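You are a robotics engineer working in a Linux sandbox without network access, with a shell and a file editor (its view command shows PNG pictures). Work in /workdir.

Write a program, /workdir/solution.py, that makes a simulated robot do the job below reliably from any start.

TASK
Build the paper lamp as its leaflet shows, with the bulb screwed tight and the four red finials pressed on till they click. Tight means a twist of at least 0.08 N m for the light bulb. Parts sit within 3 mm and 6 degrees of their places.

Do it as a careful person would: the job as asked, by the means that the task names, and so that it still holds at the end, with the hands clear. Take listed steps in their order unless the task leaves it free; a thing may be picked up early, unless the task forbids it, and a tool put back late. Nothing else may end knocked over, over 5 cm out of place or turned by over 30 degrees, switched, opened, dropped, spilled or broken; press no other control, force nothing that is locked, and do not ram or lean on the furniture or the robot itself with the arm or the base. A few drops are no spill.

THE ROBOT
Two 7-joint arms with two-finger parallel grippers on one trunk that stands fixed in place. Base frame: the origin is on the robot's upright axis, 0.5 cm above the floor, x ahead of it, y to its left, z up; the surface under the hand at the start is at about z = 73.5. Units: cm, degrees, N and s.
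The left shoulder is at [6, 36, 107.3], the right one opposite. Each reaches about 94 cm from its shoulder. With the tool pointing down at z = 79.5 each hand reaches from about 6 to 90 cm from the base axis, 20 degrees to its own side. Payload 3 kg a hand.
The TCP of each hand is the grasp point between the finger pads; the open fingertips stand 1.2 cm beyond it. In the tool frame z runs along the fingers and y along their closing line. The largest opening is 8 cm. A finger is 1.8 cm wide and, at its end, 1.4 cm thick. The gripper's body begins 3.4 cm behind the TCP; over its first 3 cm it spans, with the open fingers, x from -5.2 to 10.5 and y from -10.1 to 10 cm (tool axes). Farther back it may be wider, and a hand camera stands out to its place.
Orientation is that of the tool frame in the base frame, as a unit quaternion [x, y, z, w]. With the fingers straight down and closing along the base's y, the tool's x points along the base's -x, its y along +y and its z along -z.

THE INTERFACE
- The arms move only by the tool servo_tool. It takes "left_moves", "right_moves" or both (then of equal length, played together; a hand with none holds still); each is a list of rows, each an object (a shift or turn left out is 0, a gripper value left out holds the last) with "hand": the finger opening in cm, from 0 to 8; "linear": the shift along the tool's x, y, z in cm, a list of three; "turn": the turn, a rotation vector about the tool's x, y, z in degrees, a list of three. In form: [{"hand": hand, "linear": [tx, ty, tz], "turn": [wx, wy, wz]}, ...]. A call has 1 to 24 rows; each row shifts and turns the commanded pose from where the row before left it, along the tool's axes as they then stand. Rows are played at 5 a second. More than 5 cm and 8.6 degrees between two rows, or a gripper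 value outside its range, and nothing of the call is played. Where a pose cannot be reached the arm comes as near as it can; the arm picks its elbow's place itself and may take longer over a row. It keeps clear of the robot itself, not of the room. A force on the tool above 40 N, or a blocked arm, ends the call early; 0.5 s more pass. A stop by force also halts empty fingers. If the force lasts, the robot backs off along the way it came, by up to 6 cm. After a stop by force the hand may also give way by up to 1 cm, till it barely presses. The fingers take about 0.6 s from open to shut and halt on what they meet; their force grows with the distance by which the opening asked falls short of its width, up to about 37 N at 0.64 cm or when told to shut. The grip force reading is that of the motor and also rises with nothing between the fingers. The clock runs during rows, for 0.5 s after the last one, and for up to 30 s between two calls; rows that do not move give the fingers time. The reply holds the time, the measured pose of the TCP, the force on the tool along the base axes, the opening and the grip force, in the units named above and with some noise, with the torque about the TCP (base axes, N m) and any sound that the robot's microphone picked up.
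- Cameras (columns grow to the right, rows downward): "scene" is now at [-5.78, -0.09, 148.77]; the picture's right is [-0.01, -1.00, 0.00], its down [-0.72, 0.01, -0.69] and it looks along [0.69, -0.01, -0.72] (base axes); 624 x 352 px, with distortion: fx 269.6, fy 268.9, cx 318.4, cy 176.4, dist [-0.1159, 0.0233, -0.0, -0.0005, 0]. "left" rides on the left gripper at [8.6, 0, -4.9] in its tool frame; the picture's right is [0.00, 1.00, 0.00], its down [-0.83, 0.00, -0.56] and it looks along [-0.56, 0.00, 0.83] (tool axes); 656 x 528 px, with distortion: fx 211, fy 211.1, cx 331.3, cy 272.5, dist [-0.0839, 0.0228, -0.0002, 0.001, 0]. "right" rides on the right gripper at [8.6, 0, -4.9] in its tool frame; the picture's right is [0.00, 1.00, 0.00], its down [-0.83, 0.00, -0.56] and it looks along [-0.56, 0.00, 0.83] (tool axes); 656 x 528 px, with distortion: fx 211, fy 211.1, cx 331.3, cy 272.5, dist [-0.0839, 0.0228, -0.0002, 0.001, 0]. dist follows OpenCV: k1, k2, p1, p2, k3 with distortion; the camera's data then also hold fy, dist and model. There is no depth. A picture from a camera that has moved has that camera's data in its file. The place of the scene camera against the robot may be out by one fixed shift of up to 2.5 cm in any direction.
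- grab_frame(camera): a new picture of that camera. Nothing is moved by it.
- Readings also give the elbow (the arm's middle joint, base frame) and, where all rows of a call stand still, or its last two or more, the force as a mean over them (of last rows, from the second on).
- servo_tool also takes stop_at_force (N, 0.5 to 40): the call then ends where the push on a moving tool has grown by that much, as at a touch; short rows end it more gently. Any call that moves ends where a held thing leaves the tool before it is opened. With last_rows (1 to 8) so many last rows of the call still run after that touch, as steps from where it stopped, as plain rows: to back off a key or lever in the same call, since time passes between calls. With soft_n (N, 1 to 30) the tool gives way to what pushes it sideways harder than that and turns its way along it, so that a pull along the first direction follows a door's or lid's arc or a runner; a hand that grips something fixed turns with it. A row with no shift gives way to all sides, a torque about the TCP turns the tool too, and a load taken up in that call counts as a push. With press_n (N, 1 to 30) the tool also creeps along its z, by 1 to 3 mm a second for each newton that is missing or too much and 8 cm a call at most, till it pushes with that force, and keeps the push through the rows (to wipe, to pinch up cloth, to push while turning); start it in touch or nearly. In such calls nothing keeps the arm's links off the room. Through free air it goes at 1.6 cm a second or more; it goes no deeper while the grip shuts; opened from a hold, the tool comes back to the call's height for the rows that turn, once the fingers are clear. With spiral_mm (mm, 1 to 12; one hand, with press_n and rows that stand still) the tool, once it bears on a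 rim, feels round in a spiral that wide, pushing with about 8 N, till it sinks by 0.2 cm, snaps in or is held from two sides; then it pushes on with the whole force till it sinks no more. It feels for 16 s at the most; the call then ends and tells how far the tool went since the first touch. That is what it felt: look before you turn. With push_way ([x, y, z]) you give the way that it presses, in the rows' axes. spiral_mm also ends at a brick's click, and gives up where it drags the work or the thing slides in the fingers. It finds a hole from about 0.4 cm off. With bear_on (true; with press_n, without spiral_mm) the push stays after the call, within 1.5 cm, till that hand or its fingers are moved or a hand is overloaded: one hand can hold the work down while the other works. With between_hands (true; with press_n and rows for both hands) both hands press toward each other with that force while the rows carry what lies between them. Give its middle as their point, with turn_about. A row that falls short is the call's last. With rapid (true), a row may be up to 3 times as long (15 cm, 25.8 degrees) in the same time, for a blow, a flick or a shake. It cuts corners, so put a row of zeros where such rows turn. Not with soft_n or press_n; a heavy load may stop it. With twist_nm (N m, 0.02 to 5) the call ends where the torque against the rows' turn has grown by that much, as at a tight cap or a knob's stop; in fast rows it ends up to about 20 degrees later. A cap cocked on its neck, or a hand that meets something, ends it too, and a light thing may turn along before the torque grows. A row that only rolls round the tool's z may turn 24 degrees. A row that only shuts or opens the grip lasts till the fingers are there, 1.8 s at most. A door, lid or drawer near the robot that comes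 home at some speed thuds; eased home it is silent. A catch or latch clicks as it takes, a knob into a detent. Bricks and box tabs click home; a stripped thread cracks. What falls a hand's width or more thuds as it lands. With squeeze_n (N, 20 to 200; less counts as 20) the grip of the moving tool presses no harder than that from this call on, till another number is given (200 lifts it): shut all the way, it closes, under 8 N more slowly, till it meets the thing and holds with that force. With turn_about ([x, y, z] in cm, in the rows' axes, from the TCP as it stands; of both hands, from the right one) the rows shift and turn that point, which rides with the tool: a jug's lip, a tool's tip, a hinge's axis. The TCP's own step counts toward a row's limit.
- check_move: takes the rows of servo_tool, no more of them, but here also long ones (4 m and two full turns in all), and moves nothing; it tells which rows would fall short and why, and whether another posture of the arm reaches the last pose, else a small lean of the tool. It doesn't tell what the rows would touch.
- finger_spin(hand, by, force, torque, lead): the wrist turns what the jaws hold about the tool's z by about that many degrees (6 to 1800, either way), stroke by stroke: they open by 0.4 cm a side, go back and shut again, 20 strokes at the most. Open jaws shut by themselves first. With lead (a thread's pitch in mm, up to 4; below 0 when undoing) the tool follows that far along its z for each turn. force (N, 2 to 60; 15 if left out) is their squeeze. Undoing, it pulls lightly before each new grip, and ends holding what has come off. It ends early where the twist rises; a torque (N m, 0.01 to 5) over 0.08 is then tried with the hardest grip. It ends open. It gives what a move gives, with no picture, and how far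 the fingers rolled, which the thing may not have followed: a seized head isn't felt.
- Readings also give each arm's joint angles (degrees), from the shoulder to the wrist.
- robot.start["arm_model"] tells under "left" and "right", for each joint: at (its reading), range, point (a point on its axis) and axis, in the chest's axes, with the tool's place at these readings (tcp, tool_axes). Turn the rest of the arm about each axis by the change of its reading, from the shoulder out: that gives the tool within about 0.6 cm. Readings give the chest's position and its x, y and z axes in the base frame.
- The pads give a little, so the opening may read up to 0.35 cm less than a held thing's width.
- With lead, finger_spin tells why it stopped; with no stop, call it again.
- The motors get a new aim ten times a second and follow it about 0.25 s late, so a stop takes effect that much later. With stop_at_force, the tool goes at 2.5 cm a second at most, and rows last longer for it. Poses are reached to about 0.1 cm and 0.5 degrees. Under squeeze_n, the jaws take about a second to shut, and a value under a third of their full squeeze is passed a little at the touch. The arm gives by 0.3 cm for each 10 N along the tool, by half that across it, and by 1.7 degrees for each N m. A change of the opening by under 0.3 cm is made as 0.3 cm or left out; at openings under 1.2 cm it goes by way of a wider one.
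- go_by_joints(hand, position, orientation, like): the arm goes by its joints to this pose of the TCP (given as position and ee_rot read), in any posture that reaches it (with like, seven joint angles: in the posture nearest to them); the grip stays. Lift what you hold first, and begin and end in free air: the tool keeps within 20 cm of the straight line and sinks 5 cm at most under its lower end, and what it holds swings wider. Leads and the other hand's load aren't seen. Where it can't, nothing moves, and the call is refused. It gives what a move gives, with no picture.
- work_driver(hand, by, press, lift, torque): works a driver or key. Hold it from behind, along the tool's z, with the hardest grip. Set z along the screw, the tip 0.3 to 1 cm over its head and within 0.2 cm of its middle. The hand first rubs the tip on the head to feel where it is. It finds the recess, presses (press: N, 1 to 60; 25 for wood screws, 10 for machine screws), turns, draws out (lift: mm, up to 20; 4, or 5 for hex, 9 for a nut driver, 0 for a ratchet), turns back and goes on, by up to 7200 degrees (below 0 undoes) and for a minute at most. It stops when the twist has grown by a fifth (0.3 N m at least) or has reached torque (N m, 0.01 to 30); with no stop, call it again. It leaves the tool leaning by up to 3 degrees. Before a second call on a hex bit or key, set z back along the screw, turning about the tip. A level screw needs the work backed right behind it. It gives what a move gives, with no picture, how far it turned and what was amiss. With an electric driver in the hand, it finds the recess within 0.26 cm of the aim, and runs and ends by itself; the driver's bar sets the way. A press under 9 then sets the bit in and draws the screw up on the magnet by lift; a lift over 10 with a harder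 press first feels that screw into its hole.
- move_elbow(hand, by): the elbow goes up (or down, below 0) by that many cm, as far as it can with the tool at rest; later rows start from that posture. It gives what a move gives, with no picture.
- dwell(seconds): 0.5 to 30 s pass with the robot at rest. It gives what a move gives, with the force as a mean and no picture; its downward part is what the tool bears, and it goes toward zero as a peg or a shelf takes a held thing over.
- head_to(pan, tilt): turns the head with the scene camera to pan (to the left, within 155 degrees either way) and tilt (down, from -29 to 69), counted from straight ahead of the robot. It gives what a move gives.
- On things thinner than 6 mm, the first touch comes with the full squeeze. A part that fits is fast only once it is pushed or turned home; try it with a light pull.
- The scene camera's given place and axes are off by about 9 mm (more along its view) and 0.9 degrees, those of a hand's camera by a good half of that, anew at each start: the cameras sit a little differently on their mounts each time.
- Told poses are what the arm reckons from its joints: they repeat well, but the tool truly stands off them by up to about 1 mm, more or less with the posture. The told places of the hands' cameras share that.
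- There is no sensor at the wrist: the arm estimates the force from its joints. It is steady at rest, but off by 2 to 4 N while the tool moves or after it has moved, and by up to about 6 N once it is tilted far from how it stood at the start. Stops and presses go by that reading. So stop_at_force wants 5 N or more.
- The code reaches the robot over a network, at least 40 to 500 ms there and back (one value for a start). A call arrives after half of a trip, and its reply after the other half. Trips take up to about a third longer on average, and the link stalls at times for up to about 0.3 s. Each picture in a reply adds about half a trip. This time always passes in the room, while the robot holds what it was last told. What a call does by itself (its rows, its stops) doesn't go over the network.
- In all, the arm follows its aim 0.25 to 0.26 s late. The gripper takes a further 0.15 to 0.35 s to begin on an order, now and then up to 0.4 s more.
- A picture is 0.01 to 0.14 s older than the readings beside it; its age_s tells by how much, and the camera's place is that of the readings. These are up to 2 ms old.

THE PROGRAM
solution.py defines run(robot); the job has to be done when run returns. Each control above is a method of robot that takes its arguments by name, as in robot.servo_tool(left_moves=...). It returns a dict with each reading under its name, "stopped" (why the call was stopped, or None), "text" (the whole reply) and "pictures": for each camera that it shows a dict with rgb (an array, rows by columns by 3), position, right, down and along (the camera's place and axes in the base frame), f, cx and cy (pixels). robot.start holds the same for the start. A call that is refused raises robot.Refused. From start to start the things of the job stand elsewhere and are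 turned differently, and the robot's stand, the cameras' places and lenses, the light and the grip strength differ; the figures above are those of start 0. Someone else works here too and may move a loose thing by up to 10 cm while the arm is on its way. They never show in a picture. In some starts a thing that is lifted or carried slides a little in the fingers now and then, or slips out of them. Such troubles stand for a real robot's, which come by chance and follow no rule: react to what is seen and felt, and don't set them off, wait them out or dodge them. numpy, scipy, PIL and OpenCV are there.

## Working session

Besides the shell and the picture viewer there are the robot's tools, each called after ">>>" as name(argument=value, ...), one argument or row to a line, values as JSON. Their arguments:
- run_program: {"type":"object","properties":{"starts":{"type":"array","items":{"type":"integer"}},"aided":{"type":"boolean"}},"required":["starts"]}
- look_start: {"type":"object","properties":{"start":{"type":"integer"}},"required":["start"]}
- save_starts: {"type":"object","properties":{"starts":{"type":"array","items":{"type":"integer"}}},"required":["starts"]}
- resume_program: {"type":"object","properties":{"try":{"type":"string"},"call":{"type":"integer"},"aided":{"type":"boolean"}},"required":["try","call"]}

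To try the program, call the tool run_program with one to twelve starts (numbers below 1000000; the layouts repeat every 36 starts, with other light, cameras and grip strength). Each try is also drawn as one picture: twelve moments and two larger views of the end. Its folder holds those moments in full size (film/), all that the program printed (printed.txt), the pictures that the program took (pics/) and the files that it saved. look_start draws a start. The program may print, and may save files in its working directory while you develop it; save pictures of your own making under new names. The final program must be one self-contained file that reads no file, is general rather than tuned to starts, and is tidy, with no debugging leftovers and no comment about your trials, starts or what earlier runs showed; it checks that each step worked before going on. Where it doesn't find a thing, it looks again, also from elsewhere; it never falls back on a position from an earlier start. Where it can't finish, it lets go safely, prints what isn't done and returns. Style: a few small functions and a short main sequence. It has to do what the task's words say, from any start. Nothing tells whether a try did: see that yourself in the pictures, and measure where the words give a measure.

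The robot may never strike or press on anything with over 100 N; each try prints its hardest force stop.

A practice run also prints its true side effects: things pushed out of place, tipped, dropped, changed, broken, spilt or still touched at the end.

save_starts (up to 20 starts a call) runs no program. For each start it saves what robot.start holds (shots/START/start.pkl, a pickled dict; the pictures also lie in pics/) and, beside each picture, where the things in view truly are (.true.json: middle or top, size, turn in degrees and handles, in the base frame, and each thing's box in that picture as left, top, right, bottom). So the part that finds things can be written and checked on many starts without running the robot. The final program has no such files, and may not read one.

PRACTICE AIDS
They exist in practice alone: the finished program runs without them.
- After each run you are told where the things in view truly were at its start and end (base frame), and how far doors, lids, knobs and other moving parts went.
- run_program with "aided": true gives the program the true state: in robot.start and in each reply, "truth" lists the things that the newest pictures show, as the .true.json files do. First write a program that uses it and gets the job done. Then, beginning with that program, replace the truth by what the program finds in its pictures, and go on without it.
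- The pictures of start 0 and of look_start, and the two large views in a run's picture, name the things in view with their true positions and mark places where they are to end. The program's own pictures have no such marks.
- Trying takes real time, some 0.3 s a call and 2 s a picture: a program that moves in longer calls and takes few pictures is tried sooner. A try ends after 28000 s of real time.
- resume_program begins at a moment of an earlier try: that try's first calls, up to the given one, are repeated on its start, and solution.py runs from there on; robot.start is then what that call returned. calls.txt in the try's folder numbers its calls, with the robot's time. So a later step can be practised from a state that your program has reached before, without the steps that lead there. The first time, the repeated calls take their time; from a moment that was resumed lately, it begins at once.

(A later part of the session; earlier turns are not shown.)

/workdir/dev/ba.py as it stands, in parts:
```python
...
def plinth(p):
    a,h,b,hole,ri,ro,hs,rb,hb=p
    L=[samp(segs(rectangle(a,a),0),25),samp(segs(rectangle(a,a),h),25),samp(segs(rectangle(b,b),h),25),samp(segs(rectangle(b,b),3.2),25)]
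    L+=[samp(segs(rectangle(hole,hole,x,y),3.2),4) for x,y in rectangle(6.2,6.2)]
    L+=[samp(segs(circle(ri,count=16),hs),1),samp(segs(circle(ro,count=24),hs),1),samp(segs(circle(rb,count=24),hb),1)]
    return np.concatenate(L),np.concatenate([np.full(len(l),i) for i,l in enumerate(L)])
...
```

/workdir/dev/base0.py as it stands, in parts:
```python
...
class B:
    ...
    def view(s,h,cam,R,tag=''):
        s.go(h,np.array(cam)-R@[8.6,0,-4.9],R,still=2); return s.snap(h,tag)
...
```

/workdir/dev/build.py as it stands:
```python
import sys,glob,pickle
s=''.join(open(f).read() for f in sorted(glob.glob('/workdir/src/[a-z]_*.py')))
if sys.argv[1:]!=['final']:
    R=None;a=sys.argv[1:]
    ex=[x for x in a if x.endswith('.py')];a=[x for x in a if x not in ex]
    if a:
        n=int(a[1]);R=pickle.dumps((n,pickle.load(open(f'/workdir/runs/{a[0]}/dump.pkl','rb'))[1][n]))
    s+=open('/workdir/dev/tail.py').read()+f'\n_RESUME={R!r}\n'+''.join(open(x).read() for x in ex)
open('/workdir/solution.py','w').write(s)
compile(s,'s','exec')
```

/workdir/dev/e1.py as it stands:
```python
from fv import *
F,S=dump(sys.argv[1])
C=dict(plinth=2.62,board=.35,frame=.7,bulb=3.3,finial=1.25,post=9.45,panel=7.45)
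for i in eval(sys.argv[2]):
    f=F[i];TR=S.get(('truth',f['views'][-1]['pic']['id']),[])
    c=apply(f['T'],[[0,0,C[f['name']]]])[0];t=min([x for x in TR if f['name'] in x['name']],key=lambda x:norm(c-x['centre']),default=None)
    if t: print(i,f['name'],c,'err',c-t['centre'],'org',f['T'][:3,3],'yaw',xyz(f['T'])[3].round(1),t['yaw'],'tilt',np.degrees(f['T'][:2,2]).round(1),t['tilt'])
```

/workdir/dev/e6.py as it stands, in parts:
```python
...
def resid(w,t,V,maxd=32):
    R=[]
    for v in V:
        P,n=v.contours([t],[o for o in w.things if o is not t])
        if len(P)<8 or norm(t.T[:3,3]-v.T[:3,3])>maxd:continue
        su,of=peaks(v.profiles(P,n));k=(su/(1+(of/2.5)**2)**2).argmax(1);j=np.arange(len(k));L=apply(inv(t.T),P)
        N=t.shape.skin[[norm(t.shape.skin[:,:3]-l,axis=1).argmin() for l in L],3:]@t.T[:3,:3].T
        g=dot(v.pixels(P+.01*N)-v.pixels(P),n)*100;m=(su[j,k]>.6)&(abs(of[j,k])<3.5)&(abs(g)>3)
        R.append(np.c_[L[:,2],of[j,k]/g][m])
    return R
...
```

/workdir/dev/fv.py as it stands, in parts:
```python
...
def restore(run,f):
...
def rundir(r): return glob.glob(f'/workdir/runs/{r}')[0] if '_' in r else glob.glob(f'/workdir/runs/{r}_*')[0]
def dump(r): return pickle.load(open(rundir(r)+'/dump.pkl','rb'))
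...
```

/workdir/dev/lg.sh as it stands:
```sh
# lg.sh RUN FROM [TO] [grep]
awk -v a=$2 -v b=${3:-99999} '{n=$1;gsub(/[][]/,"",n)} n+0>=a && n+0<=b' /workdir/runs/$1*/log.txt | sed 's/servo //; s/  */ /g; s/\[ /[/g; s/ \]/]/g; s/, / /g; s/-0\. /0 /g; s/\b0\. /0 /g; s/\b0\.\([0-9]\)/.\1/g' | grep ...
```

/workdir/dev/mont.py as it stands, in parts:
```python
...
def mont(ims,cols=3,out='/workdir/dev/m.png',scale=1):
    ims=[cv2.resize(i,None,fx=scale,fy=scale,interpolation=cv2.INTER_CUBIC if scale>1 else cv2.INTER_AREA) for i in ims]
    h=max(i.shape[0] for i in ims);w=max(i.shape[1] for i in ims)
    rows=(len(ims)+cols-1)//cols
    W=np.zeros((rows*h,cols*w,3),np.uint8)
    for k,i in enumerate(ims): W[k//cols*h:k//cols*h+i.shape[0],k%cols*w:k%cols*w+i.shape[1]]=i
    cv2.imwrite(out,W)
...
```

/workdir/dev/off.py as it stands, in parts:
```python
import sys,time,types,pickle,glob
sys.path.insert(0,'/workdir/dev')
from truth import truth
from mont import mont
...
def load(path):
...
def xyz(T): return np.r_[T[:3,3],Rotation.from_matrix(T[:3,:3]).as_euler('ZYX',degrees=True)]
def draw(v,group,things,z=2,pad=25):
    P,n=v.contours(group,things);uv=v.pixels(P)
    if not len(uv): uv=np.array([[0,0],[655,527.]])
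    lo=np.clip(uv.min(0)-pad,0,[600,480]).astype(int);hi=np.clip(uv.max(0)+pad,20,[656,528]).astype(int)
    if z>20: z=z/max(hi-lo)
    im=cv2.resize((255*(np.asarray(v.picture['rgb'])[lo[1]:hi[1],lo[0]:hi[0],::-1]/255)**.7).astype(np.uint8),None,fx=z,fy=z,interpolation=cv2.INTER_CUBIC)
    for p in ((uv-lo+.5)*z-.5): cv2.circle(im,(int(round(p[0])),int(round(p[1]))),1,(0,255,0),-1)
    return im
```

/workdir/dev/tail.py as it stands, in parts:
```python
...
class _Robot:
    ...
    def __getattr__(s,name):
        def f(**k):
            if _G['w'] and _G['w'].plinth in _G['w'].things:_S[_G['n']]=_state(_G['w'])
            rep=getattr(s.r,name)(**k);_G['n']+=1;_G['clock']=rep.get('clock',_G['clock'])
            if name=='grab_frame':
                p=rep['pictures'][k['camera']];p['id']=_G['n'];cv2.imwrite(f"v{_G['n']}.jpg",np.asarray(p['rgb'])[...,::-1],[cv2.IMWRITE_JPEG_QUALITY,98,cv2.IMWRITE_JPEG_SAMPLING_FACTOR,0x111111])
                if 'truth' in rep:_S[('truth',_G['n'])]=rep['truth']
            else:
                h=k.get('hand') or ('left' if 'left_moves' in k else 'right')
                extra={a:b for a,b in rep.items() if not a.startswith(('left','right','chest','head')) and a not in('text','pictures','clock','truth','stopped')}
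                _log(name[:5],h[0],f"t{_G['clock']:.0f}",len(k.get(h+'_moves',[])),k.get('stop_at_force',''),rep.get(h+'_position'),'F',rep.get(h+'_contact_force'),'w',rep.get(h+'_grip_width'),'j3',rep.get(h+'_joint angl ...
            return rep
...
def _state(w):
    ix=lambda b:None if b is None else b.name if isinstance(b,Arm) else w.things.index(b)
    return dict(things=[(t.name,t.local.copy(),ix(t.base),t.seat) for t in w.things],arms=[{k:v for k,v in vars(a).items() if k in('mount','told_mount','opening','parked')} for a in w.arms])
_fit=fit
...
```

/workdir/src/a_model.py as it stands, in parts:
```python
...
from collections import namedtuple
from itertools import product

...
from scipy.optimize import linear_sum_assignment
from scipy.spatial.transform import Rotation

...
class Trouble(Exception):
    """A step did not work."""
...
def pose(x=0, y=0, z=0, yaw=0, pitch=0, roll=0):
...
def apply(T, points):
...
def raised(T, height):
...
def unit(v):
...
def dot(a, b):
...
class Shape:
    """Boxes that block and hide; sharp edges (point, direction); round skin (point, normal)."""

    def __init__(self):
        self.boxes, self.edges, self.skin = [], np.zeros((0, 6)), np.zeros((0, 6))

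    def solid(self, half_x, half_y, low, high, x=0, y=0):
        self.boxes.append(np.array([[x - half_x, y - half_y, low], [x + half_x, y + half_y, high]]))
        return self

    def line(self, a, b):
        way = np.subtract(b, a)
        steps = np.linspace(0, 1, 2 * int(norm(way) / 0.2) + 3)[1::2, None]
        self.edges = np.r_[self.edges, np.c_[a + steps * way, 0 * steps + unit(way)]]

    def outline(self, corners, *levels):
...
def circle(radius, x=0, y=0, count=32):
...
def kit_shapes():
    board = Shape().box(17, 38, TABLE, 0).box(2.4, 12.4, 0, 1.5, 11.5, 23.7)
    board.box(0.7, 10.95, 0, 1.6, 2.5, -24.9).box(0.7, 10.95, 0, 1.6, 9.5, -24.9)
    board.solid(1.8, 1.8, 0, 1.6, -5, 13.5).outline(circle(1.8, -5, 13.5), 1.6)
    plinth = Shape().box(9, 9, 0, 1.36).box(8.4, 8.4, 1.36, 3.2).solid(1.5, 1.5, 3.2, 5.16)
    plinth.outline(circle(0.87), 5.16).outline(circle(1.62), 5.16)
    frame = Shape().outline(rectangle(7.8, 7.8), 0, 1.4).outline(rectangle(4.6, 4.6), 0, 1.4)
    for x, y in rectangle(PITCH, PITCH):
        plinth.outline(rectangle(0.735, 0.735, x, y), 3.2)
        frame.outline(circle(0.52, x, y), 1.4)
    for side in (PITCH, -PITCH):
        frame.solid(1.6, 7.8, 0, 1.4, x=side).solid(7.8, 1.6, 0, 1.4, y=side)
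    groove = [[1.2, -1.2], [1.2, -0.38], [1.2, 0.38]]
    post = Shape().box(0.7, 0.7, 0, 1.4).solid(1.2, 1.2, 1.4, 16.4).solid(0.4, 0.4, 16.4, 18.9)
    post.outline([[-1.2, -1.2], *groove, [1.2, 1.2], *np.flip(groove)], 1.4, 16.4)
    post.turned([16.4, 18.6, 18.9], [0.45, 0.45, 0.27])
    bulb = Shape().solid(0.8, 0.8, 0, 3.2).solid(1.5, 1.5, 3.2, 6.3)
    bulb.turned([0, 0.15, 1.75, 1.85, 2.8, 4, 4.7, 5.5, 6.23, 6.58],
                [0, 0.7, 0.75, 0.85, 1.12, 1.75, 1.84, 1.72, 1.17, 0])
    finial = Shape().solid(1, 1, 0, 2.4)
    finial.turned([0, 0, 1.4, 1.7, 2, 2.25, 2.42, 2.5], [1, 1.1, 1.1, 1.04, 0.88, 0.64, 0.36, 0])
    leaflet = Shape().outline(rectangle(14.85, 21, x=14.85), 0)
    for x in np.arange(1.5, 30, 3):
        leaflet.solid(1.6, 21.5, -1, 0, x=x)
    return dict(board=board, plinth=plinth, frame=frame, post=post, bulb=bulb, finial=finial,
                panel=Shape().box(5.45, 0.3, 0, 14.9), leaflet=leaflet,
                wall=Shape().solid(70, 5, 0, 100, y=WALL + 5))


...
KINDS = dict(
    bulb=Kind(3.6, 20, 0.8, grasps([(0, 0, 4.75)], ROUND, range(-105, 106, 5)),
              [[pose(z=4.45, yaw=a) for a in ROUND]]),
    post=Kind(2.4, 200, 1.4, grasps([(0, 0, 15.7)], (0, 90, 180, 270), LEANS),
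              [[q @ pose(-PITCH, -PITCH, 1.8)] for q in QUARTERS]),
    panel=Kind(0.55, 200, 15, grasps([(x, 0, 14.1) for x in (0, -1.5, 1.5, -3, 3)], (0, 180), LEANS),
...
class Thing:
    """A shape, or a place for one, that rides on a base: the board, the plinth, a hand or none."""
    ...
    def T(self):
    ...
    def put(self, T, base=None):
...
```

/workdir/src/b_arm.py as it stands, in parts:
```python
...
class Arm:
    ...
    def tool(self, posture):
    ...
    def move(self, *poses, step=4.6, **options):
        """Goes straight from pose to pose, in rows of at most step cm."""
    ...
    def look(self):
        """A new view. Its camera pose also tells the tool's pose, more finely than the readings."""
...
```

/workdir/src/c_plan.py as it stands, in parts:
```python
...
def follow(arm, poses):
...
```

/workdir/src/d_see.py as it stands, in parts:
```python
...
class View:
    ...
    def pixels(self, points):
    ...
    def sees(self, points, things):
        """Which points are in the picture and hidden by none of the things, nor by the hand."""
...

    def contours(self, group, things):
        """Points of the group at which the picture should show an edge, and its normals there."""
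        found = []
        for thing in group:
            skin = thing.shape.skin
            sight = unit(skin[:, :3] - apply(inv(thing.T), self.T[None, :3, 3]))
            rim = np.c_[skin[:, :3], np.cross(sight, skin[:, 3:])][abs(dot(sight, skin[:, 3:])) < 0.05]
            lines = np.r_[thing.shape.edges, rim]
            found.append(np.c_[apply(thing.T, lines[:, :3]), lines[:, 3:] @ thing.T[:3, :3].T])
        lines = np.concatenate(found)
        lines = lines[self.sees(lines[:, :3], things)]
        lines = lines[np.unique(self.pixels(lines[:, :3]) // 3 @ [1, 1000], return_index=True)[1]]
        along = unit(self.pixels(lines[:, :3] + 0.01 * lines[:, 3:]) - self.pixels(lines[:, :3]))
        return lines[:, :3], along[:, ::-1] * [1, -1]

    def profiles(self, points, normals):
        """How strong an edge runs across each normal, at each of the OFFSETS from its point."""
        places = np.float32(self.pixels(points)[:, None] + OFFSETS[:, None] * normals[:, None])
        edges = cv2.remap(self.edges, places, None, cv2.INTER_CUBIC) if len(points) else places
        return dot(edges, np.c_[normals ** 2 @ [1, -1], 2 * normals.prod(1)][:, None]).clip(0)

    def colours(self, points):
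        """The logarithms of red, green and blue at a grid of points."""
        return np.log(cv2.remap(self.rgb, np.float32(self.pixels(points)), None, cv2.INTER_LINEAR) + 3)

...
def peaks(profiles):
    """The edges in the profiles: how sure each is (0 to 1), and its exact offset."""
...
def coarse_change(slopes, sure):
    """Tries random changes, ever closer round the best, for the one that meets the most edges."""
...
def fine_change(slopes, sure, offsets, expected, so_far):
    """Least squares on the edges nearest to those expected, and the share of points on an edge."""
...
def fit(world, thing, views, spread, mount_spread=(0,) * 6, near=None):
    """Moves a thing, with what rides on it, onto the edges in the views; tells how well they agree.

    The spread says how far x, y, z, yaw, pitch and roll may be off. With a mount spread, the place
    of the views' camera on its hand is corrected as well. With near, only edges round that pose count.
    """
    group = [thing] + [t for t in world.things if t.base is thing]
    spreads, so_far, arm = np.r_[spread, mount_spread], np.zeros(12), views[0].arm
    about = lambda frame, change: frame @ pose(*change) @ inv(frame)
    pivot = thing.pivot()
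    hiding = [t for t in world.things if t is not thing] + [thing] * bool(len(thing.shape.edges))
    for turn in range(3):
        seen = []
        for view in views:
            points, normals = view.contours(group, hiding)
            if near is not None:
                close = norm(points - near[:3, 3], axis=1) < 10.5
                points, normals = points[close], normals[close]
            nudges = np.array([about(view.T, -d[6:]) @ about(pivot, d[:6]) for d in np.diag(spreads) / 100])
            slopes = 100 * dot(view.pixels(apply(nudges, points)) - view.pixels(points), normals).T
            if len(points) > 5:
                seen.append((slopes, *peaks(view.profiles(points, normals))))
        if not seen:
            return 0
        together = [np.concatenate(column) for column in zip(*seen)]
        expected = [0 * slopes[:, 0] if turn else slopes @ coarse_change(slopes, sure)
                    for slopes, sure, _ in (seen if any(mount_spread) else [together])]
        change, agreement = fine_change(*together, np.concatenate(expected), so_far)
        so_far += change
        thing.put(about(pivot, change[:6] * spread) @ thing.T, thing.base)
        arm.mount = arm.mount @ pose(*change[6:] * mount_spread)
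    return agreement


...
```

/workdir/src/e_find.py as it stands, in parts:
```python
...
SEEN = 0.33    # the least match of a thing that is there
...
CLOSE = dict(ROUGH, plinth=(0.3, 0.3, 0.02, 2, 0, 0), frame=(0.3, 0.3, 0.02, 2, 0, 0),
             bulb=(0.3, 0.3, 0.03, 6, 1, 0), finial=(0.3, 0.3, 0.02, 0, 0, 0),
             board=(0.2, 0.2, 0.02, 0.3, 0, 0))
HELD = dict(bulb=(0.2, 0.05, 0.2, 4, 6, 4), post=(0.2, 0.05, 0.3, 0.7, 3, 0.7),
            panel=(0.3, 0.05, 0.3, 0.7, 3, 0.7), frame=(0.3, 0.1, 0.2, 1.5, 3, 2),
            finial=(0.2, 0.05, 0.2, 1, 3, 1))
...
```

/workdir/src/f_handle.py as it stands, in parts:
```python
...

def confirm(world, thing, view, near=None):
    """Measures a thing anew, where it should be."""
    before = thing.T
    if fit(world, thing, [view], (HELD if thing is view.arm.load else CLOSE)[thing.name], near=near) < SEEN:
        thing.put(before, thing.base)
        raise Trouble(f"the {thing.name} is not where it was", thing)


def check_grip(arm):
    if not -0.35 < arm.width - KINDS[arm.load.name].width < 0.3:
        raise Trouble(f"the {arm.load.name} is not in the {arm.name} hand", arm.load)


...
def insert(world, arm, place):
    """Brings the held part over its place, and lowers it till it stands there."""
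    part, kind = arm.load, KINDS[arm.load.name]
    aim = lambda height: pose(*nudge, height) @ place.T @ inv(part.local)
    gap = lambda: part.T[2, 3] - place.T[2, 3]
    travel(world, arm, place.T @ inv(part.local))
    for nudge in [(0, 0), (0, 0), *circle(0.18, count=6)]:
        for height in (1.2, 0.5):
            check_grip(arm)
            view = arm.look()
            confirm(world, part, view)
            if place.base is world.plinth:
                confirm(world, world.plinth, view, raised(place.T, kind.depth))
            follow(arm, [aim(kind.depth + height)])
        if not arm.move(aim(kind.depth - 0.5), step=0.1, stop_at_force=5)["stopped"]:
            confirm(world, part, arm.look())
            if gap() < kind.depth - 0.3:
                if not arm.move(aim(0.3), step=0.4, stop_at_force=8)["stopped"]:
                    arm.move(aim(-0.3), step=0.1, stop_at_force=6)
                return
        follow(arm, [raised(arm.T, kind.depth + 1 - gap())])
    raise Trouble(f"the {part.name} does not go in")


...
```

```bash
cd /workdir; sh dev/lg.sh 019 75 111; cd dev; python3 e1.py 019 "range(56,76)" | cut -c1-150
```

```text
[75] l t292 3 [69.7 3.58 92.4] F [1.0 -.4 -.2] w 5.36 j3 13.9 
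[76] fit#60 plinth 1 .78 [0 .02 0 0 0 0.]
[76] ===== post@76l0/0 [11.55 14.41 .13] -> [10.19 6.23 1.87] grasp [0 0 15.7 0 0 0.]
[77] l t294 1 [69.7 3.57 92.33] F [1.0 -.4 -.6] w 3.98 j3 13.9 
[78] l t296 11 [77.34 17.96 96.81] F [.9 .3 .1] w 3.98 j3 15.1 
[79] fit#61 post 1 .70 [.05 -.03 -.01 -.4 .19 -.06]
[80] l t298 2 [77.35 17.89 94.99] F [.4 -1.2 .3] w 3.98 j3 15.0 
[81] fit#62 post 1 .84 [0 .03 -.02 -.28 .13 .02]
[82] l t301 11 7 [77.32 17.79 91.56] F [.1 .1 -.6] w 3.98 j3 14.6 
[83] l t302 1 [77.33 17.8 91.56] F [.2 .1 -.6] w 2.39 j3 14.6 
[84] l t307 17 [75.97 9.79 95.56] F [.6 -1.0 -.9] w 2.39 j3 30.3 
[85] fit#63 post held 1 .75 [.14 .05 -.11 -.14 -.81 .08]
[85] fit#64 plinth 1 .49 [-.02 -.19 -.01 -.3 0 0.]
[86] l t308 2 [75.83 9.66 95.85] F [1.3 -1.0 -1.1] w 2.39 j3 30.4 
[87] fit#65 post held 1 .75 [0 0 0 -.17 .03 -.02]
[87] fit#66 plinth 1 .58 [.01 .06 -.01 -.07 0 0.]
[88] l t310 2 [75.84 9.65 95.08] F [1.0 -.5 -.5] w 2.39 j3 30.3 
[89] l t312 11 5 [75.82 9.62 94.74] F [1.4 -1.0 -.1] w 2.39 j3 30.2 row 8 (left): F as was asked {'stopped in row 8 (left hand)': "the force on the tool changed by as muc
[90] l t313 2 [75.81 9.72 95.59] F [.3 -.5 -1.9] w 2.39 j3 30.4 
[91] fit#67 post held 1 .73 [.05 0 -.05 -.13 -.56 -.02]
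[91] fit#68 plinth 1 .56 [.02 -.06 -.01 .19 0 0.]
[92] l t315 2 [75.85 9.68 95.71] F [.4 -.3 -1.1] w 2.39 j3 30.4 
[93] fit#69 post held 1 .74 [-.01 0 .02 -.08 .19 .01]
[93] fit#70 plinth 1 .56 [-.03 -.01 -.01 -.1 0 0.]
[94] l t316 2 [75.83 9.57 95.06] F [.8 -.7 .1] w 2.39 j3 30.2 
[95] l t319 12 5 [75.86 9.56 94.79] F [.9 -.4 .6] w 2.39 j3 30.2 row 8 (left): F as was asked {'stopped in row 8 (left hand)': "the force on the tool changed by as much a
[96] l t320 2 [75.84 9.66 95.52] F [.0 -.7 -.2] w 2.39 j3 30.3 
[97] fit#71 post held 1 .71 [-.03 0 .04 .01 .47 .02]
[97] fit#72 plinth 1 .59 [-.02 0 -.01 .15 0 0.]
[98] l t321 2 [75.96 9.66 95.75] F [-.5 -1.3 -.6] w 2.39 j3 30.0 
[99] fit#73 post held 1 .74 [.01 0 -.02 -.02 -.21 -.01]
[99] fit#74 plinth 1 .57 [.02 .04 -.01 -.28 0 0.]
[100] l t323 2 [76.05 9.57 95.01] F [1.0 -1.2 -.8] w 2.39 j3 30.1 
[101] l t325 11 5 [76.03 9.62 94.75] F [1.1 -1.0 .4] w 2.39 j3 30.0 row 7 (left): F as was asked {'stopped in row 7 (left hand)': "the force on the tool changed by as muc
[102] l t326 2 [76.01 9.64 95.5] F [.8 -.9 -1.3] w 2.39 j3 30.2 
[103] fit#75 post held 1 .73 [.02 0 -.02 -.04 -.2 -.02]
[103] fit#76 plinth 1 .57 [-.02 -.02 -.01 .2 0 0.]
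[104] l t328 2 [75.9 9.83 95.74] F [.9 -1.1 -.1] w 2.39 j3 30.2 
[105] fit#77 post held 1 .73 [-.03 0 .04 .07 .47 0.]
[105] fit#78 plinth 1 .59 [.01 .03 -.01 -.13 0 0.]
[106] l t329 2 [75.89 9.78 95.09] F [.3 -1.5 .3] w 2.39 j3 30.1 
[107] l t332 12 5 [75.97 9.81 94.75] F [1.6 -.8 .8] w 2.39 j3 30.0 row 8 (left): F as was asked {'stopped in row 8 (left hand)': "the force on the tool changed by as much
[108] l t333 2 [75.96 9.82 95.5] F [1.6 -1.8 .5] w 2.39 j3 30.2 
[109] fit#79 post held 1 .76 [.04 0 -.05 -.02 -.66 -.01]
[109] fit#80 plinth 1 .60 [0 -.05 -.01 .11 0 0.]
[110] l t334 2 [75.72 9.81 95.69] F [.9 -1.2 .6] w 2.39 j3 30.5 
[111] fit#81 post held 1 .75 [.03 0 -.05 -.15 -.74 -.03]
[111] fit#82 plinth 1 .59 [0 -.01 -.01 .13 0 0.]
56 bulb [69.75  3.65 85.65] err [0.05 0.05 0.15] org [69.77  3.66 82.35] yaw 0.1 178.0 tilt [-0.4 -0.3] 1
57 plinth [69.74  3.6  78.43] err [-0.06 -0.    0.13] org [69.74  3.6  75.81] yaw -0.3 -90.0 tilt [0. 0.] 0
58 bulb [69.72  3.6  83.94] err [ 0.02 -0.    0.14] org [69.78  3.58 80.64] yaw -0.7 178.0 tilt [-1.   0.2] 0
59 bulb [69.69  3.57 83.68] err [-0.11 -0.03  0.18] org [69.65  3.57 80.38] yaw 1.3 178.0 tilt [0.7 0. ] 0
60 plinth [69.74  3.62 78.43] err [-0.06  0.02  0.13] org [69.74  3.62 75.81] yaw -0.3 -90.0 tilt [0. 0.] 0
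61 post [77.35 17.88 85.31] err [ 0.05 -0.02  0.11] org [77.35 17.9  75.86] yaw -90.4 -90.0 tilt [ 0.  -0.1] 0
62 post [77.37 17.86 85.28] err [ 0.07 -0.04  0.08] org [77.37 17.9  75.83] yaw -90.6 -90.0 tilt [ 0.  -0.3] 0
63 post [76.05  9.71 89.38] err [-0.05 -0.09  0.18] org [75.94  9.68 79.93] yaw 180.0 180.0 tilt [0.6 0.2] 0
64 plinth [69.71  3.43 78.42] err [-0.09 -0.17  0.12] org [69.71  3.43 75.8 ] yaw -0.6 -90.0 tilt [0. 0.] 0
65 post [75.98  9.59 89.66] err [-0.12 -0.01  0.16] org [75.96  9.56 80.21] yaw 179.7 179.0 tilt [0.1 0.2] 1
66 plinth [69.72  3.49 78.41] err [-0.08 -0.11  0.11] org [69.72  3.49 75.79] yaw -0.7 -90.0 tilt [0. 0.] 0
67 post [76.01  9.63 89.45] err [-0.09 -0.07  0.15] org [75.99  9.6  80.  ] yaw 179.3 179.0 tilt [0.1 0.1] 1
68 plinth [69.74  3.43 78.41] err [-0.06 -0.17  0.11] org [69.74  3.43 75.79] yaw -0.5 -90.0 tilt [0. 0.] 0
69 post [76.02  9.57 89.58] err [-0.08 -0.03  0.18] org [76.03  9.54 80.13] yaw 179.4 179.0 tilt [-0.   0.2] 1
70 plinth [69.71  3.42 78.4 ] err [-0.09 -0.18  0.1 ] org [69.71  3.42 75.78] yaw -0.6 -90.0 tilt [0. 0.] 0
71 post [76.04  9.52 89.37] err [-0.06 -0.08  0.17] org [76.12  9.5  79.92] yaw 179.4 179.0 tilt [-0.5  0.1] 1
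72 plinth [69.7   3.42 78.39] err [-0.1  -0.18  0.09] org [69.7   3.42 75.77] yaw -0.4 -90.0 tilt [0. 0.] 0
73 post [76.09  9.62 89.58] err [-0.11 -0.08  0.18] org [76.04  9.67 80.13] yaw 179.9 179.0 tilt [ 0.3 -0.3] 1
74 plinth [69.72  3.46 78.38] err [-0.08 -0.14  0.08] org [69.72  3.46 75.76] yaw -0.7 -90.0 tilt [0. 0.] 0
75 post [76.16  9.57 89.41] err [-0.14 -0.03  0.21] org [76.12  9.57 79.96] yaw 179.4 179.0 tilt [ 0.2 -0. ] 1
```

```bash
cd /workdir; sed -i "s/('left','right','chest','head')/('left','right','chest','head','stopped')/" dev/tail.py; cd dev; cat > e7.py <<'E'
from fv import *
F,S=dump('019');run=rundir('019');ims=[]
for i in (62,63,65,67,71):
    w,t,V=restore(run,F[i]);v=V[0];t.put(F[i]['T'],t.base)
    c=v.pixels(apply(t.T,[[0,0,1.4]]))[0].astype(int);lo=c-[22,30]
    im=cv2.resize((255*(v.picture['rgb'][lo[1]:lo[1]+44,lo[0]:lo[0]+44,::-1]/255)**.6).astype(np.uint8),None,fx=6,fy=6,interpolation=cv2.INTER_CUBIC)
    ims.append(im.copy())
    for T,col in((F[i]['T'],(0,255,0)),(v.tool@inv(F[63]['views'][0]['T'])@F[63]['T0'],(0,0,255))):
        g=[Thing('post',T)]
        for p in (v.pixels(v.contours(g,g)[0])-lo+.5)*6-.5: cv2.circle(im,(int(round(p[0])),int(round(p[1]))),1,col,-1)
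    ims.append(im)
mont(ims[::2]+ims[1::2],5)
print([xyz(inv(a['told_mount'])@a['mount']) for a in S[43]['arms']])
E
python3 e7.py
```

```text
[array([-0.35,  0.1 , -0.69,  0.04,  0.22,  0.56]), array([-0.01,  0.32, -0.28, -0.32, -0.03, -0.29])]
```

View /workdir/dev/m.png

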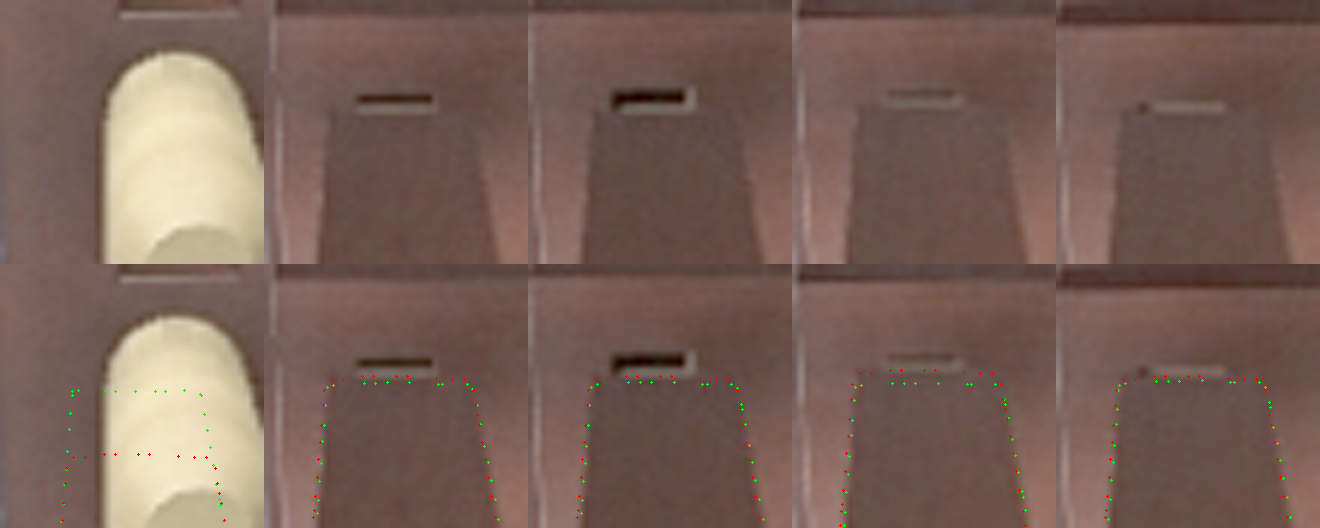

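```bash
cd /workdir/dev; cat > e8.py <<'E'
from fv import *
F,S=dump('019');run=rundir('019');ims=[]
w,t,V=restore(run,F[66]);v=V[0]
lo=v.pixels(apply(t.T,[[6.2,6.2,3.2]]))[0].astype(int)-[35,45]
im=cv2.resize((255*(v.picture['rgb'][lo[1]:lo[1]+165,lo[0]:lo[0]+205,::-1]/255)**.6).astype(np.uint8),None,fx=6,fy=6,interpolation=cv2.INTER_CUBIC)
for T,col in((F[66]['T'],(0,255,0)),(F[60]['T'],(0,0,255))):
    t.put(T);g=[t]+[x for x in w.things if x.base is t]
    for p in (v.pixels(v.contours(g,w.things)[0])-lo+.5)*6-.5: cv2.circle(im,(int(round(p[0])),int(round(p[1]))),1,col,-1)
mont([im],1)
E
python3 e8.py
```

```text
(no output)
```

View /workdir/dev/m.png

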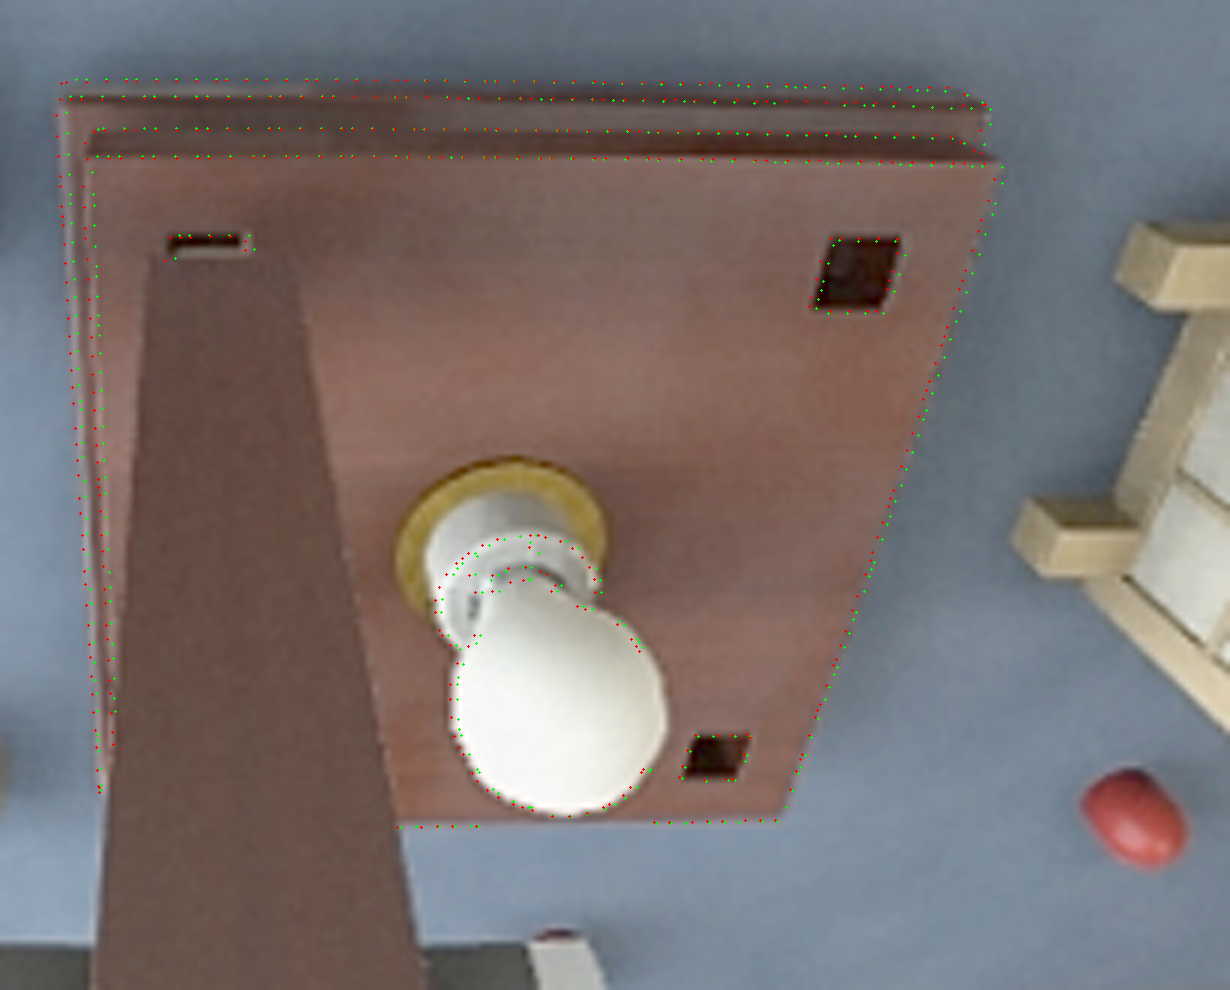

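```bash
cd /workdir; python3 - <<'E'
s=open('src/a_model.py').read()
s=s.replace('''    """Boxes that block and hide; sharp edges (point, direction); round skin (point, normal)."""''','''    """Boxes that block and hide; sharp edges (point, direction, weight); round skin (point, normal)."""''')
s=s.replace("[], np.zeros((0, 6)), np.zeros((0, 6))","[], np.zeros((0, 7)), np.zeros((0, 6))")
s=s.replace("        self.edges = np.r_[self.edges, np.c_[a + steps * way, 0 * steps + unit(way)]]\n","        weight = min(1, 3 / norm(way))\n        self.edges = np.r_[self.edges, np.c_[a + steps * way, 0 * steps + [*unit(way), weight]]]\n")
s=s.replace("plinth.outline(circle(0.87), 5.16).outline(circle(1.62), 5.16)","plinth.outline(circle(0.87), 5.16).outline(circle(1.62), 5.16)")
open('src/a_model.py','w').write(s)
s=open('src/d_see.py').read()
a=s.index('    def contours');b=s.index('    def profiles')
s=s[:a]+'''    def contours(self, group, things):
        """Points of the group at which the picture should show an edge, its normals, and weights.

        Edges that run close beside others blur into them and count for little.
        """
        found = []
        for thing in group:
            skin = thing.shape.skin
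            sight = unit(skin[:, :3] - apply(inv(thing.T), self.T[None, :3, 3]))
            rim = abs(dot(sight, skin[:, 3:])) < 0.05
            lines = np.r_[thing.shape.edges,
                          np.c_[skin[rim, :3], np.cross(sight[rim], skin[rim, 3:]), np.ones(rim.sum())]]
            found.append(np.c_[apply(thing.T, lines[:, :3]), lines[:, 3:6] @ thing.T[:3, :3].T, lines[:, 6]])
        lines = np.concatenate(found)
        points, ways, weights = np.split(lines[self.sees(lines[:, :3], things)], [3, 6], 1)
        pixels = self.pixels(points)
        normals = unit(self.pixels(points + 0.01 * ways) - pixels)[:, ::-1] * [1, -1]
        pairs = i, j = KDTree(pixels).query_pairs(4.5, output_type="ndarray").T
        beside = norm(np.cross(points[i] - points[j], ways[i]), axis=1) > 0.3
        weights[pairs[:, beside & (abs(dot(normals[i], normals[j])) > 0.85)]] *= 0.1
        some = np.unique(pixels // 3 @ [1, 1000], return_index=True)[1]
        return points[some], normals[some], weights[some]

'''+s[b:]
s=s.replace('''            points, normals = view.contours(group, hiding)
            if near is not None:
                close = norm(points - near[:3, 3], axis=1) < 10.5
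                points, normals = points[close], normals[close]
''','''            points, normals, weights = view.contours(group, hiding)
''').replace(", near=None):","):").replace(" With near, only edges round that pose count.","")
s=s.replace('''                seen.append((slopes, *peaks(view.profiles(points, normals))))
''','''                sure, offsets = peaks(view.profiles(points, normals))
                seen.append((slopes, sure * weights, offsets, weights))
''')
s=s.replace('''        together = [np.concatenate(column) for column in zip(*seen)]
        expected = [0 * slopes[:, 0] if turn else slopes @ coarse_change(slopes, sure)
                    for slopes, sure, _ in (seen if any(mount_spread) else [together])]
        change, agreement = fine_change(*together, np.concatenate(expected), so_far)
''','''        together = [np.concatenate(column) for column in zip(*seen)]
        expected = [0 * slopes[:, 0] if turn else slopes @ coarse_change(slopes, sure / weights.mean())
                    for slopes, sure, _, weights in (seen if any(mount_spread) else [together])]
        change, agreement = fine_change(*together[:3], np.concatenate(expected), so_far)
''').replace('''        arm.mount = arm.mount @ pose(*change[6:] * mount_spread)
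    return agreement''','''        arm.mount = arm.mount @ pose(*change[6:] * mount_spread)
    return agreement / together[3].mean()''')
open('src/d_see.py','w').write(s)
s=open('src/a_model.py').read()
s=s.replace("from scipy.spatial.transform","from scipy.spatial import KDTree\nfrom scipy.spatial.transform")
open('src/a_model.py','w').write(s)
s=open('src/f_handle.py').read()
s=s.replace(", near=None):","):").replace(", near=near)",")").replace("view, raised(place.T, kind.depth))","view)")
open('src/f_handle.py','w').write(s)
E
sed -i 's/P,n=v.contours(group,things)/P,n,_=v.contours(group,things)/' dev/off.py; sed -i 's/P,n=v.contours/P,n,_=v.contours/' dev/e6.py
cd dev; cat > e9.py <<'E'
from fv import *
for r,ids in (('015',range(68,100)),('017',range(2,6)),('019',range(60,80))):
    F,S=dump(r);run=rundir(r);A=[];B=[]
    for i in ids:
        f=F[i];w,t,V=restore(run,f)
        if t.name=='plinth':
            for x in w.things:
                if x.base is t and x.name=='post':x.local=min([s[0] for s in KINDS['post'].seats],key=lambda T:norm((T-x.local)[:3,3]))
            a=fit(w,t,V,CLOSE['plinth']);A.append([*(t.T[:2,3]-[69.8,3.6]),xyz(t.T)[3],a])
        if t.name=='post' and f['held']:
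            a=fit(w,t,V,HELD['post']);B.append([*t.local[:2,3],a])
    print(r);print(np.array(A).T);print(np.array(B).T)
E
python3 e9.py
```

```text
015
[[-0.06 -0.03 -0.05 -0.11 -0.11  0.01 -0.02 -0.05 -0.04 -0.07 -0.02 -0.05]
 [ 0.03 -0.02 -0.05  0.03  0.04  0.05  0.07  0.06  0.06  0.08  0.09  0.07]
 [-0.79 -0.82 -0.8  -0.72 -0.71 -1.35 -1.27 -1.16 -1.21 -1.11 -1.15 -1.12]
 [ 0.83  0.79  0.81  0.73  0.74  0.62  0.62  0.61  0.6   0.63  0.62  0.63]]
[[-0.17 -0.5  -0.19  2.51  2.54  2.55  0.06  0.02  0.06  0.09  0.05  0.06]
 [-0.03 -0.01 -0.07  0.02  0.01 -0.   -0.03 -0.02 -0.11 -0.1  -0.11 -0.13]
 [ 0.73  0.79  0.7   0.67  0.62  0.65  0.72  0.79  0.77  0.78  0.75  0.77]]
017
[[-0.01 -0.04]
 [ 0.05  0.06]
 [-1.27 -1.36]
 [ 0.62  0.62]]
[[-0.    0.  ]
 [-0.07 -0.14]
 [ 0.77  0.82]]
019
[[-0.05 -0.02 -0.03 -0.03 -0.06 -0.07 -0.04 -0.07 -0.05]
 [ 0.01 -0.04 -0.03 -0.05 -0.08 -0.07 -0.05 -0.07 -0.07]
 [-0.27 -0.41 -0.33 -0.28 -0.26 -0.38 -0.37 -0.26 -0.41]
 [ 0.82  0.76  0.75  0.78  0.78  0.8   0.77  0.79  0.77]]
[[-0.05 -0.08 -0.3  -0.19 -0.31 -0.05 -0.07 -0.33 -0.16]
 [ 0.02  0.03  0.04  0.04  0.04  0.03  0.04  0.06  0.04]
 [ 0.73  0.72  0.77  0.76  0.76  0.74  0.75  0.75  0.77]]
```

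```bash
cd /workdir; python3 - <<'E'
s=open('src/f_handle.py').read()
a=s.index('def confirm');b=s.index('def check_grip')
s=s[:a]+'''def confirm(world, thing, *views):
    """Measures a thing anew, where it should be."""
    before, spread = thing.T, CLOSE[thing.name]
    if isinstance(thing.base, Arm):
        views, spread = [copy(view) for view in views], HELD[thing.name]
        for view in views:
            view.tool = view.arm.T
    if fit(world, thing, views, spread) < SEEN:
        thing.put(before, thing.base)
        raise Trouble(f"the {thing.name} is not where it was", thing)


'''+s[b:]
a=s.index('    for nudge in');b=s.index('        if not arm.move(aim(kind.depth - 0.5)')
s=s[:a]+'''    for nudge in [(0, 0), *circle(0.17, count=6)]:
        views = []
        for height in (6, 3):
            follow(arm, [aim(kind.depth + height)])
            views.append(arm.look())
        check_grip(arm)
        confirm(world, part, *views)
        if place.base is world.plinth:
            confirm(world, world.plinth, *views)
        follow(arm, [aim(kind.depth + 2), aim(kind.depth + 0.5)])
'''+s[b:]
open('src/f_handle.py','w').write(s)
s=open('src/a_model.py').read()
s=s.replace("from itertools","from copy import copy\nfrom itertools")
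open('src/a_model.py','w').write(s)
E
python3 dev/build.py 019_start1 76
```

```text
(no output)
```

>>> resume_program(
  try="019_start1",
  call=76,
  aided=true,
)

```text
start 1: the program ran to its end; ended at 510 s after 136 calls; force stops 0; side effects: none; picture: runs/020_start1/film.png
truly, at the start (base frame, cm): lamp plinth middle [69.8, 3.6, 78.3], turned -90.0 degrees; grooved post middle [77.4, 36.5, 85.2], turned -90.0 degrees; grooved post middle [77.4, 30.3, 85.2], turned 0.0 degrees; grooved post middle [77.4, 24.1, 85.2], turned 0.0 degrees; grooved post middle [77.3, 17.9, 85.2], turned -90.0 degrees; paper panel middle [71.7, -13.2, 83.2], turned 180.0 degrees; paper panel middle [71.7, -18.8, 83.2], turned 180.0 degrees; paper panel middle [71.6, -24.4, 83.2], turned 180.0 degrees; paper panel middle [71.6, -30.0, 83.2], turned 180.0 degrees; top frame middle [56.4, 38.4, 76.4], turned -104.0 degrees; light bulb middle [54.4, 4.8, 77.2], turned -100.0 degrees; red finial middle [65.4, -33.1, 76.9], turned -62.0 degrees; red finial middle [52.3, -1.1, 76.9], turned -148.0 degrees; red finial middle [58.5, -17.1, 76.9], turned -54.0 degrees; red finial middle [80.2, -26.4, 76.9], turned 44.0 degrees; blue work board middle [65.8, 3.6, 76.0], turned -90.0 degrees
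truly, at the end (base frame, cm): lamp plinth middle [69.8, 3.6, 78.3], turned -90.0 degrees; grooved post middle [76.0, -2.6, 86.9], turned -1.0 degrees; grooved post middle [63.6, 9.8, 86.9], turned -90.0 degrees; grooved post middle [63.5, -2.6, 86.9], turned -1.0 degrees; grooved post middle [76.0, 9.8, 86.9], turned 180.0 degrees; paper panel middle [76.1, 3.6, 86.4], turned 90.0 degrees; paper panel middle [71.7, -18.8, 83.2], turned 180.0 degrees; paper panel middle [71.6, -24.4, 83.2], turned 180.0 degrees; paper panel middle [71.6, -30.0, 83.2], turned 180.0 degrees; top frame middle [56.4, 38.4, 76.4], turned -104.0 degrees; light bulb middle [69.8, 3.6, 82.7], turned -175.0 degrees; red finial middle [65.4, -33.1, 76.9], turned -62.0 degrees; red finial middle [52.2, -1.1, 76.9], turned -148.0 degrees; red finial middle [58.5, -17.1, 76.9], turned -54.0 degrees; red finial middle [80.2, -26.4, 76.9], turned 44.0 degrees; blue work board middle [65.8, 3.6, 76.0], turned -90.0 degrees
post@78l0/0 post@98l10/10 post@123l0/0 post@171l0/0 pane@191l20/20 
EXC Trouble('the panel is not where it was', <<run_path>.Thing object at 0x7f6c7e71b750>) ['transfer:1026', 'transfer:968', 'release:932', 'confirm:878']
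END calls 212 clock 510 cpu 7
```

```bash
cd /workdir; sh dev/lg.sh 020 78 190 "held|plinth| 5 \[" | cut -c1-100; sh dev/lg.sh 020 191;  cd dev; cat > e10.py <<'E'
from fv import *
F,S=dump(sys.argv[1])
print(' '.join(f"{i}{(inv(f['views'][-1]['T'])@f['T'])[:2,3]}" for i,f in enumerate(F) if f['held']))
E
python3 e10.py 020
```

```text
[90] fit#2 post held 2 .70 [.1 .05 -.07 .01 .04 .51]
[90] fit#3 plinth 2 .81 [.04 -.06 0 -.03 0 0.]
[92] l t316 11 5 [75.9 9.77 94.15] F [.6 -.4 -.3] w 2.38 j3 29.9 
[93] fit#4 post held 1 .79 [0 0 -.08 -.04 -2.67 -.12]
[115] fit#8 post held 2 .67 [.03 .06 -.08 .04 -.26 .32]
[115] fit#9 plinth 2 .73 [-.08 .08 -.02 .08 0 0.]
[117] l t368 12 5 [75.97 -2.68 94.09] F [.8 -.4 -.7] w 2.39 j3 8.4 
[118] fit#10 post held 1 .59 [.02 0 -.01 -.09 -.03 .01]
[135] fit#14 post held 2 .75 [.03 .05 -.02 .03 .19 .53]
[135] fit#15 plinth 2 .66 [.09 .01 .01 -.4 0 0.]
[137] l t399 12 5 [63.68 9.84 94.81] F [.5 -1.2 .2] w 2.38 j3 23.9 row 9 (left): F as was asked 
[142] fit#16 post held 2 .76 [0 0 0 .1 .05 .03]
[142] fit#17 plinth 2 .63 [-.02 .02 .01 .01 0 0.]
[144] l t407 12 5 [63.73 9.85 94.83] F [.9 -.8 -.8] w 2.38 j3 23.9 row 8 (left): F as was asked 
[149] fit#18 post held 2 .75 [0 0 -.01 .01 -.11 .01]
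[149] fit#19 plinth 2 .63 [.01 -.01 0 .04 0 0.]
[151] l t415 12 5 [63.73 9.99 94.81] F [.8 .3 .2] w 2.38 j3 23.6 row 9 (left): F as was asked 
[156] fit#20 post held 2 .76 [-.01 0 .01 .02 .18 .05]
[156] fit#21 plinth 2 .65 [.01 0 0 -.04 0 0.]
[158] l t424 12 5 [63.57 10.06 94.82] F [.6 -2.1 1.1] w 2.38 j3 23.6 row 8 (left): F as was asked 
[163] fit#22 post held 2 .76 [.01 0 -.01 -.01 -.02 0.]
[163] fit#23 plinth 2 .64 [-.01 .01 0 .08 0 0.]
[165] l t432 11 5 [63.4 9.88 94.22] F [1.0 -.6 -1.4] w 2.38 j3 23.3 
[166] fit#24 post held 1 .78 [.02 0 -.02 -.01 -.21 .06]
[183] fit#28 post held 2 .66 [-.03 .05 .01 .1 -.32 .42]
[183] fit#29 plinth 2 .64 [-.1 -.02 -.01 .19 0 0.]
[185] l t465 12 5 [63.48 -2.54 94.22] F [.2 -1.1 .6] w 2.38 j3 13.6 
[186] fit#30 post held 1 .71 [-.03 0 .01 -.03 -.83 -.06]
[191] fit#31 post 1 .63 [0 -.01 0 .05 .03 -.02]
[191] ===== pane@191l20/20 [5.99 -16.54 .03] -> [10.13 .04 3.26] grasp [0 0 14.1 0 -20. 0.]
[192] l t474 1 [63.42 -2.55 98.26] F [-.4 -.9 .2] w 2.18 j3 14.0 
[193] l t477 10 [71.54 -13.32 92.79] F [-1.1 -1.0 .3] w 2.18 j3 5.7 
[194] fit#32 panel 1 .74 [-.13 .08 -.01 -.12 0 -.07]
[195] l t478 2 [71.55 -13.3 93.2] F [-.1 -1.4 -.4] w 2.18 j3 5.9 
[196] fit#33 panel 1 .79 [.06 .03 -.03 .02 0 .07]
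[197] l t482 11 7 [71.58 -13.26 89.74] F [.5 -.3 .9] w 2.18 j3 5.2 
[198] l t483 1 [71.57 -13.27 89.75] F [.5 -.4 1.0] w .59 j3 5.2 
[199] l t488 21 [75.82 3.57 111.36] F [.3 -.5 -.7] w .59 j3 35.2 
[200] l t489 2 [75.84 3.65 114.04] F [-.8 -.2 .3] w .59 j3 35.0 
[202] l t491 2 [75.86 3.61 111.03] F [.9 .1 -1.1] w .59 j3 35.0 
[203] fit#34 panel held 2 .86 [-.11 .04 -.01 .13 .14 .22]
[203] fit#35 plinth 2 .68 [.09 -.01 -.01 -.03 0 0.]
[204] l t493 3 [75.97 3.68 108.54] F [1.0 -1.0 -1.1] w .59 j3 35.1 
[205] l t496 12 5 [75.93 3.67 107.47] F [.8 -1.1 .0] w .59 j3 35.0 
[206] fit#36 panel held 1 .83 [-.09 .01 .03 .04 -.23 -.05]
[207] l t502 24 8 [75.95 3.72 97.97] F [-.3 -.8 -.2] w .59 j3 35.8 
[208] l t505 13 8 [75.97 3.84 93.21] F [-.5 -.7 -1.4] w .59 j3 34.7 
[209] l t507 7 6 [75.98 3.77 93.08] F [-.6 -1.2 -.7] w .59 j3 34.4 row 7 (left): F as was asked 
[210] l t509 1 [75.98 3.78 93.08] F [-.6 -1.0 -.9] w 2.2 j3 34.4 
[211] l t510 2 [76.0 3.79 96.11] F [.9 -.9 -1.4] w 2.2 j3 35.0 
[212] fit#37 panel 1 .27 [.3 -.01 .03 .01 0 -.44]
[212] Traceback (most recent call last):
2[ 0.11 -0.09] 4[-0.62 -0.06] 8[ 2.68 -0.03] 10[ 2.69 -0.03] 14[ 0.08 -0.09] 16[ 0.09 -0.1 ] 18[ 0.06 -0.1 ] 20[ 0.1  -0.12] 22[ 0.1  -0.12] 24[ 0.06 -0.13] 28[-0.12 -0.07] 30[-0.37 -0.05] 34[4.74 0.  ] 36[4.6  0.03]
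```

```bash
cd /workdir/dev; cat > e11.py <<'E'
from fv import *
F,S=dump('020');run=rundir('020');ims=[]
for i,j in((14,15),(24,23)):
    w,t,V=restore(run,F[i]);v=V[-1];t.put(F[i]['T'],t.base);w.plinth.put(F[j]['T'])
    lo=v.pixels(apply(t.T,[[0,0,0]]))[0].astype(int)-[45,40]
    im=cv2.resize((255*(v.picture['rgb'][lo[1]:lo[1]+135,lo[0]:lo[0]+90,::-1]/255)**.6).astype(np.uint8),None,fx=5,fy=5,interpolation=cv2.INTER_CUBIC)
    for g,col in(([t],(0,255,0)),([w.plinth],(0,255,255))):
        P,n,W=v.contours(g,w.things)
        for p in (v.pixels(P)-lo+.5)*5-.5: cv2.circle(im,(int(round(p[0])),int(round(p[1]))),1,col,-1)
    ims.append(im)
w,t,V=restore(run,F[37]);t.put(F[37]['T']);ims.append(draw(V[0],[t],w.things,600)[:,:450])
mont(ims,3)
E
python3 e11.py
```

```text
(no output)
```

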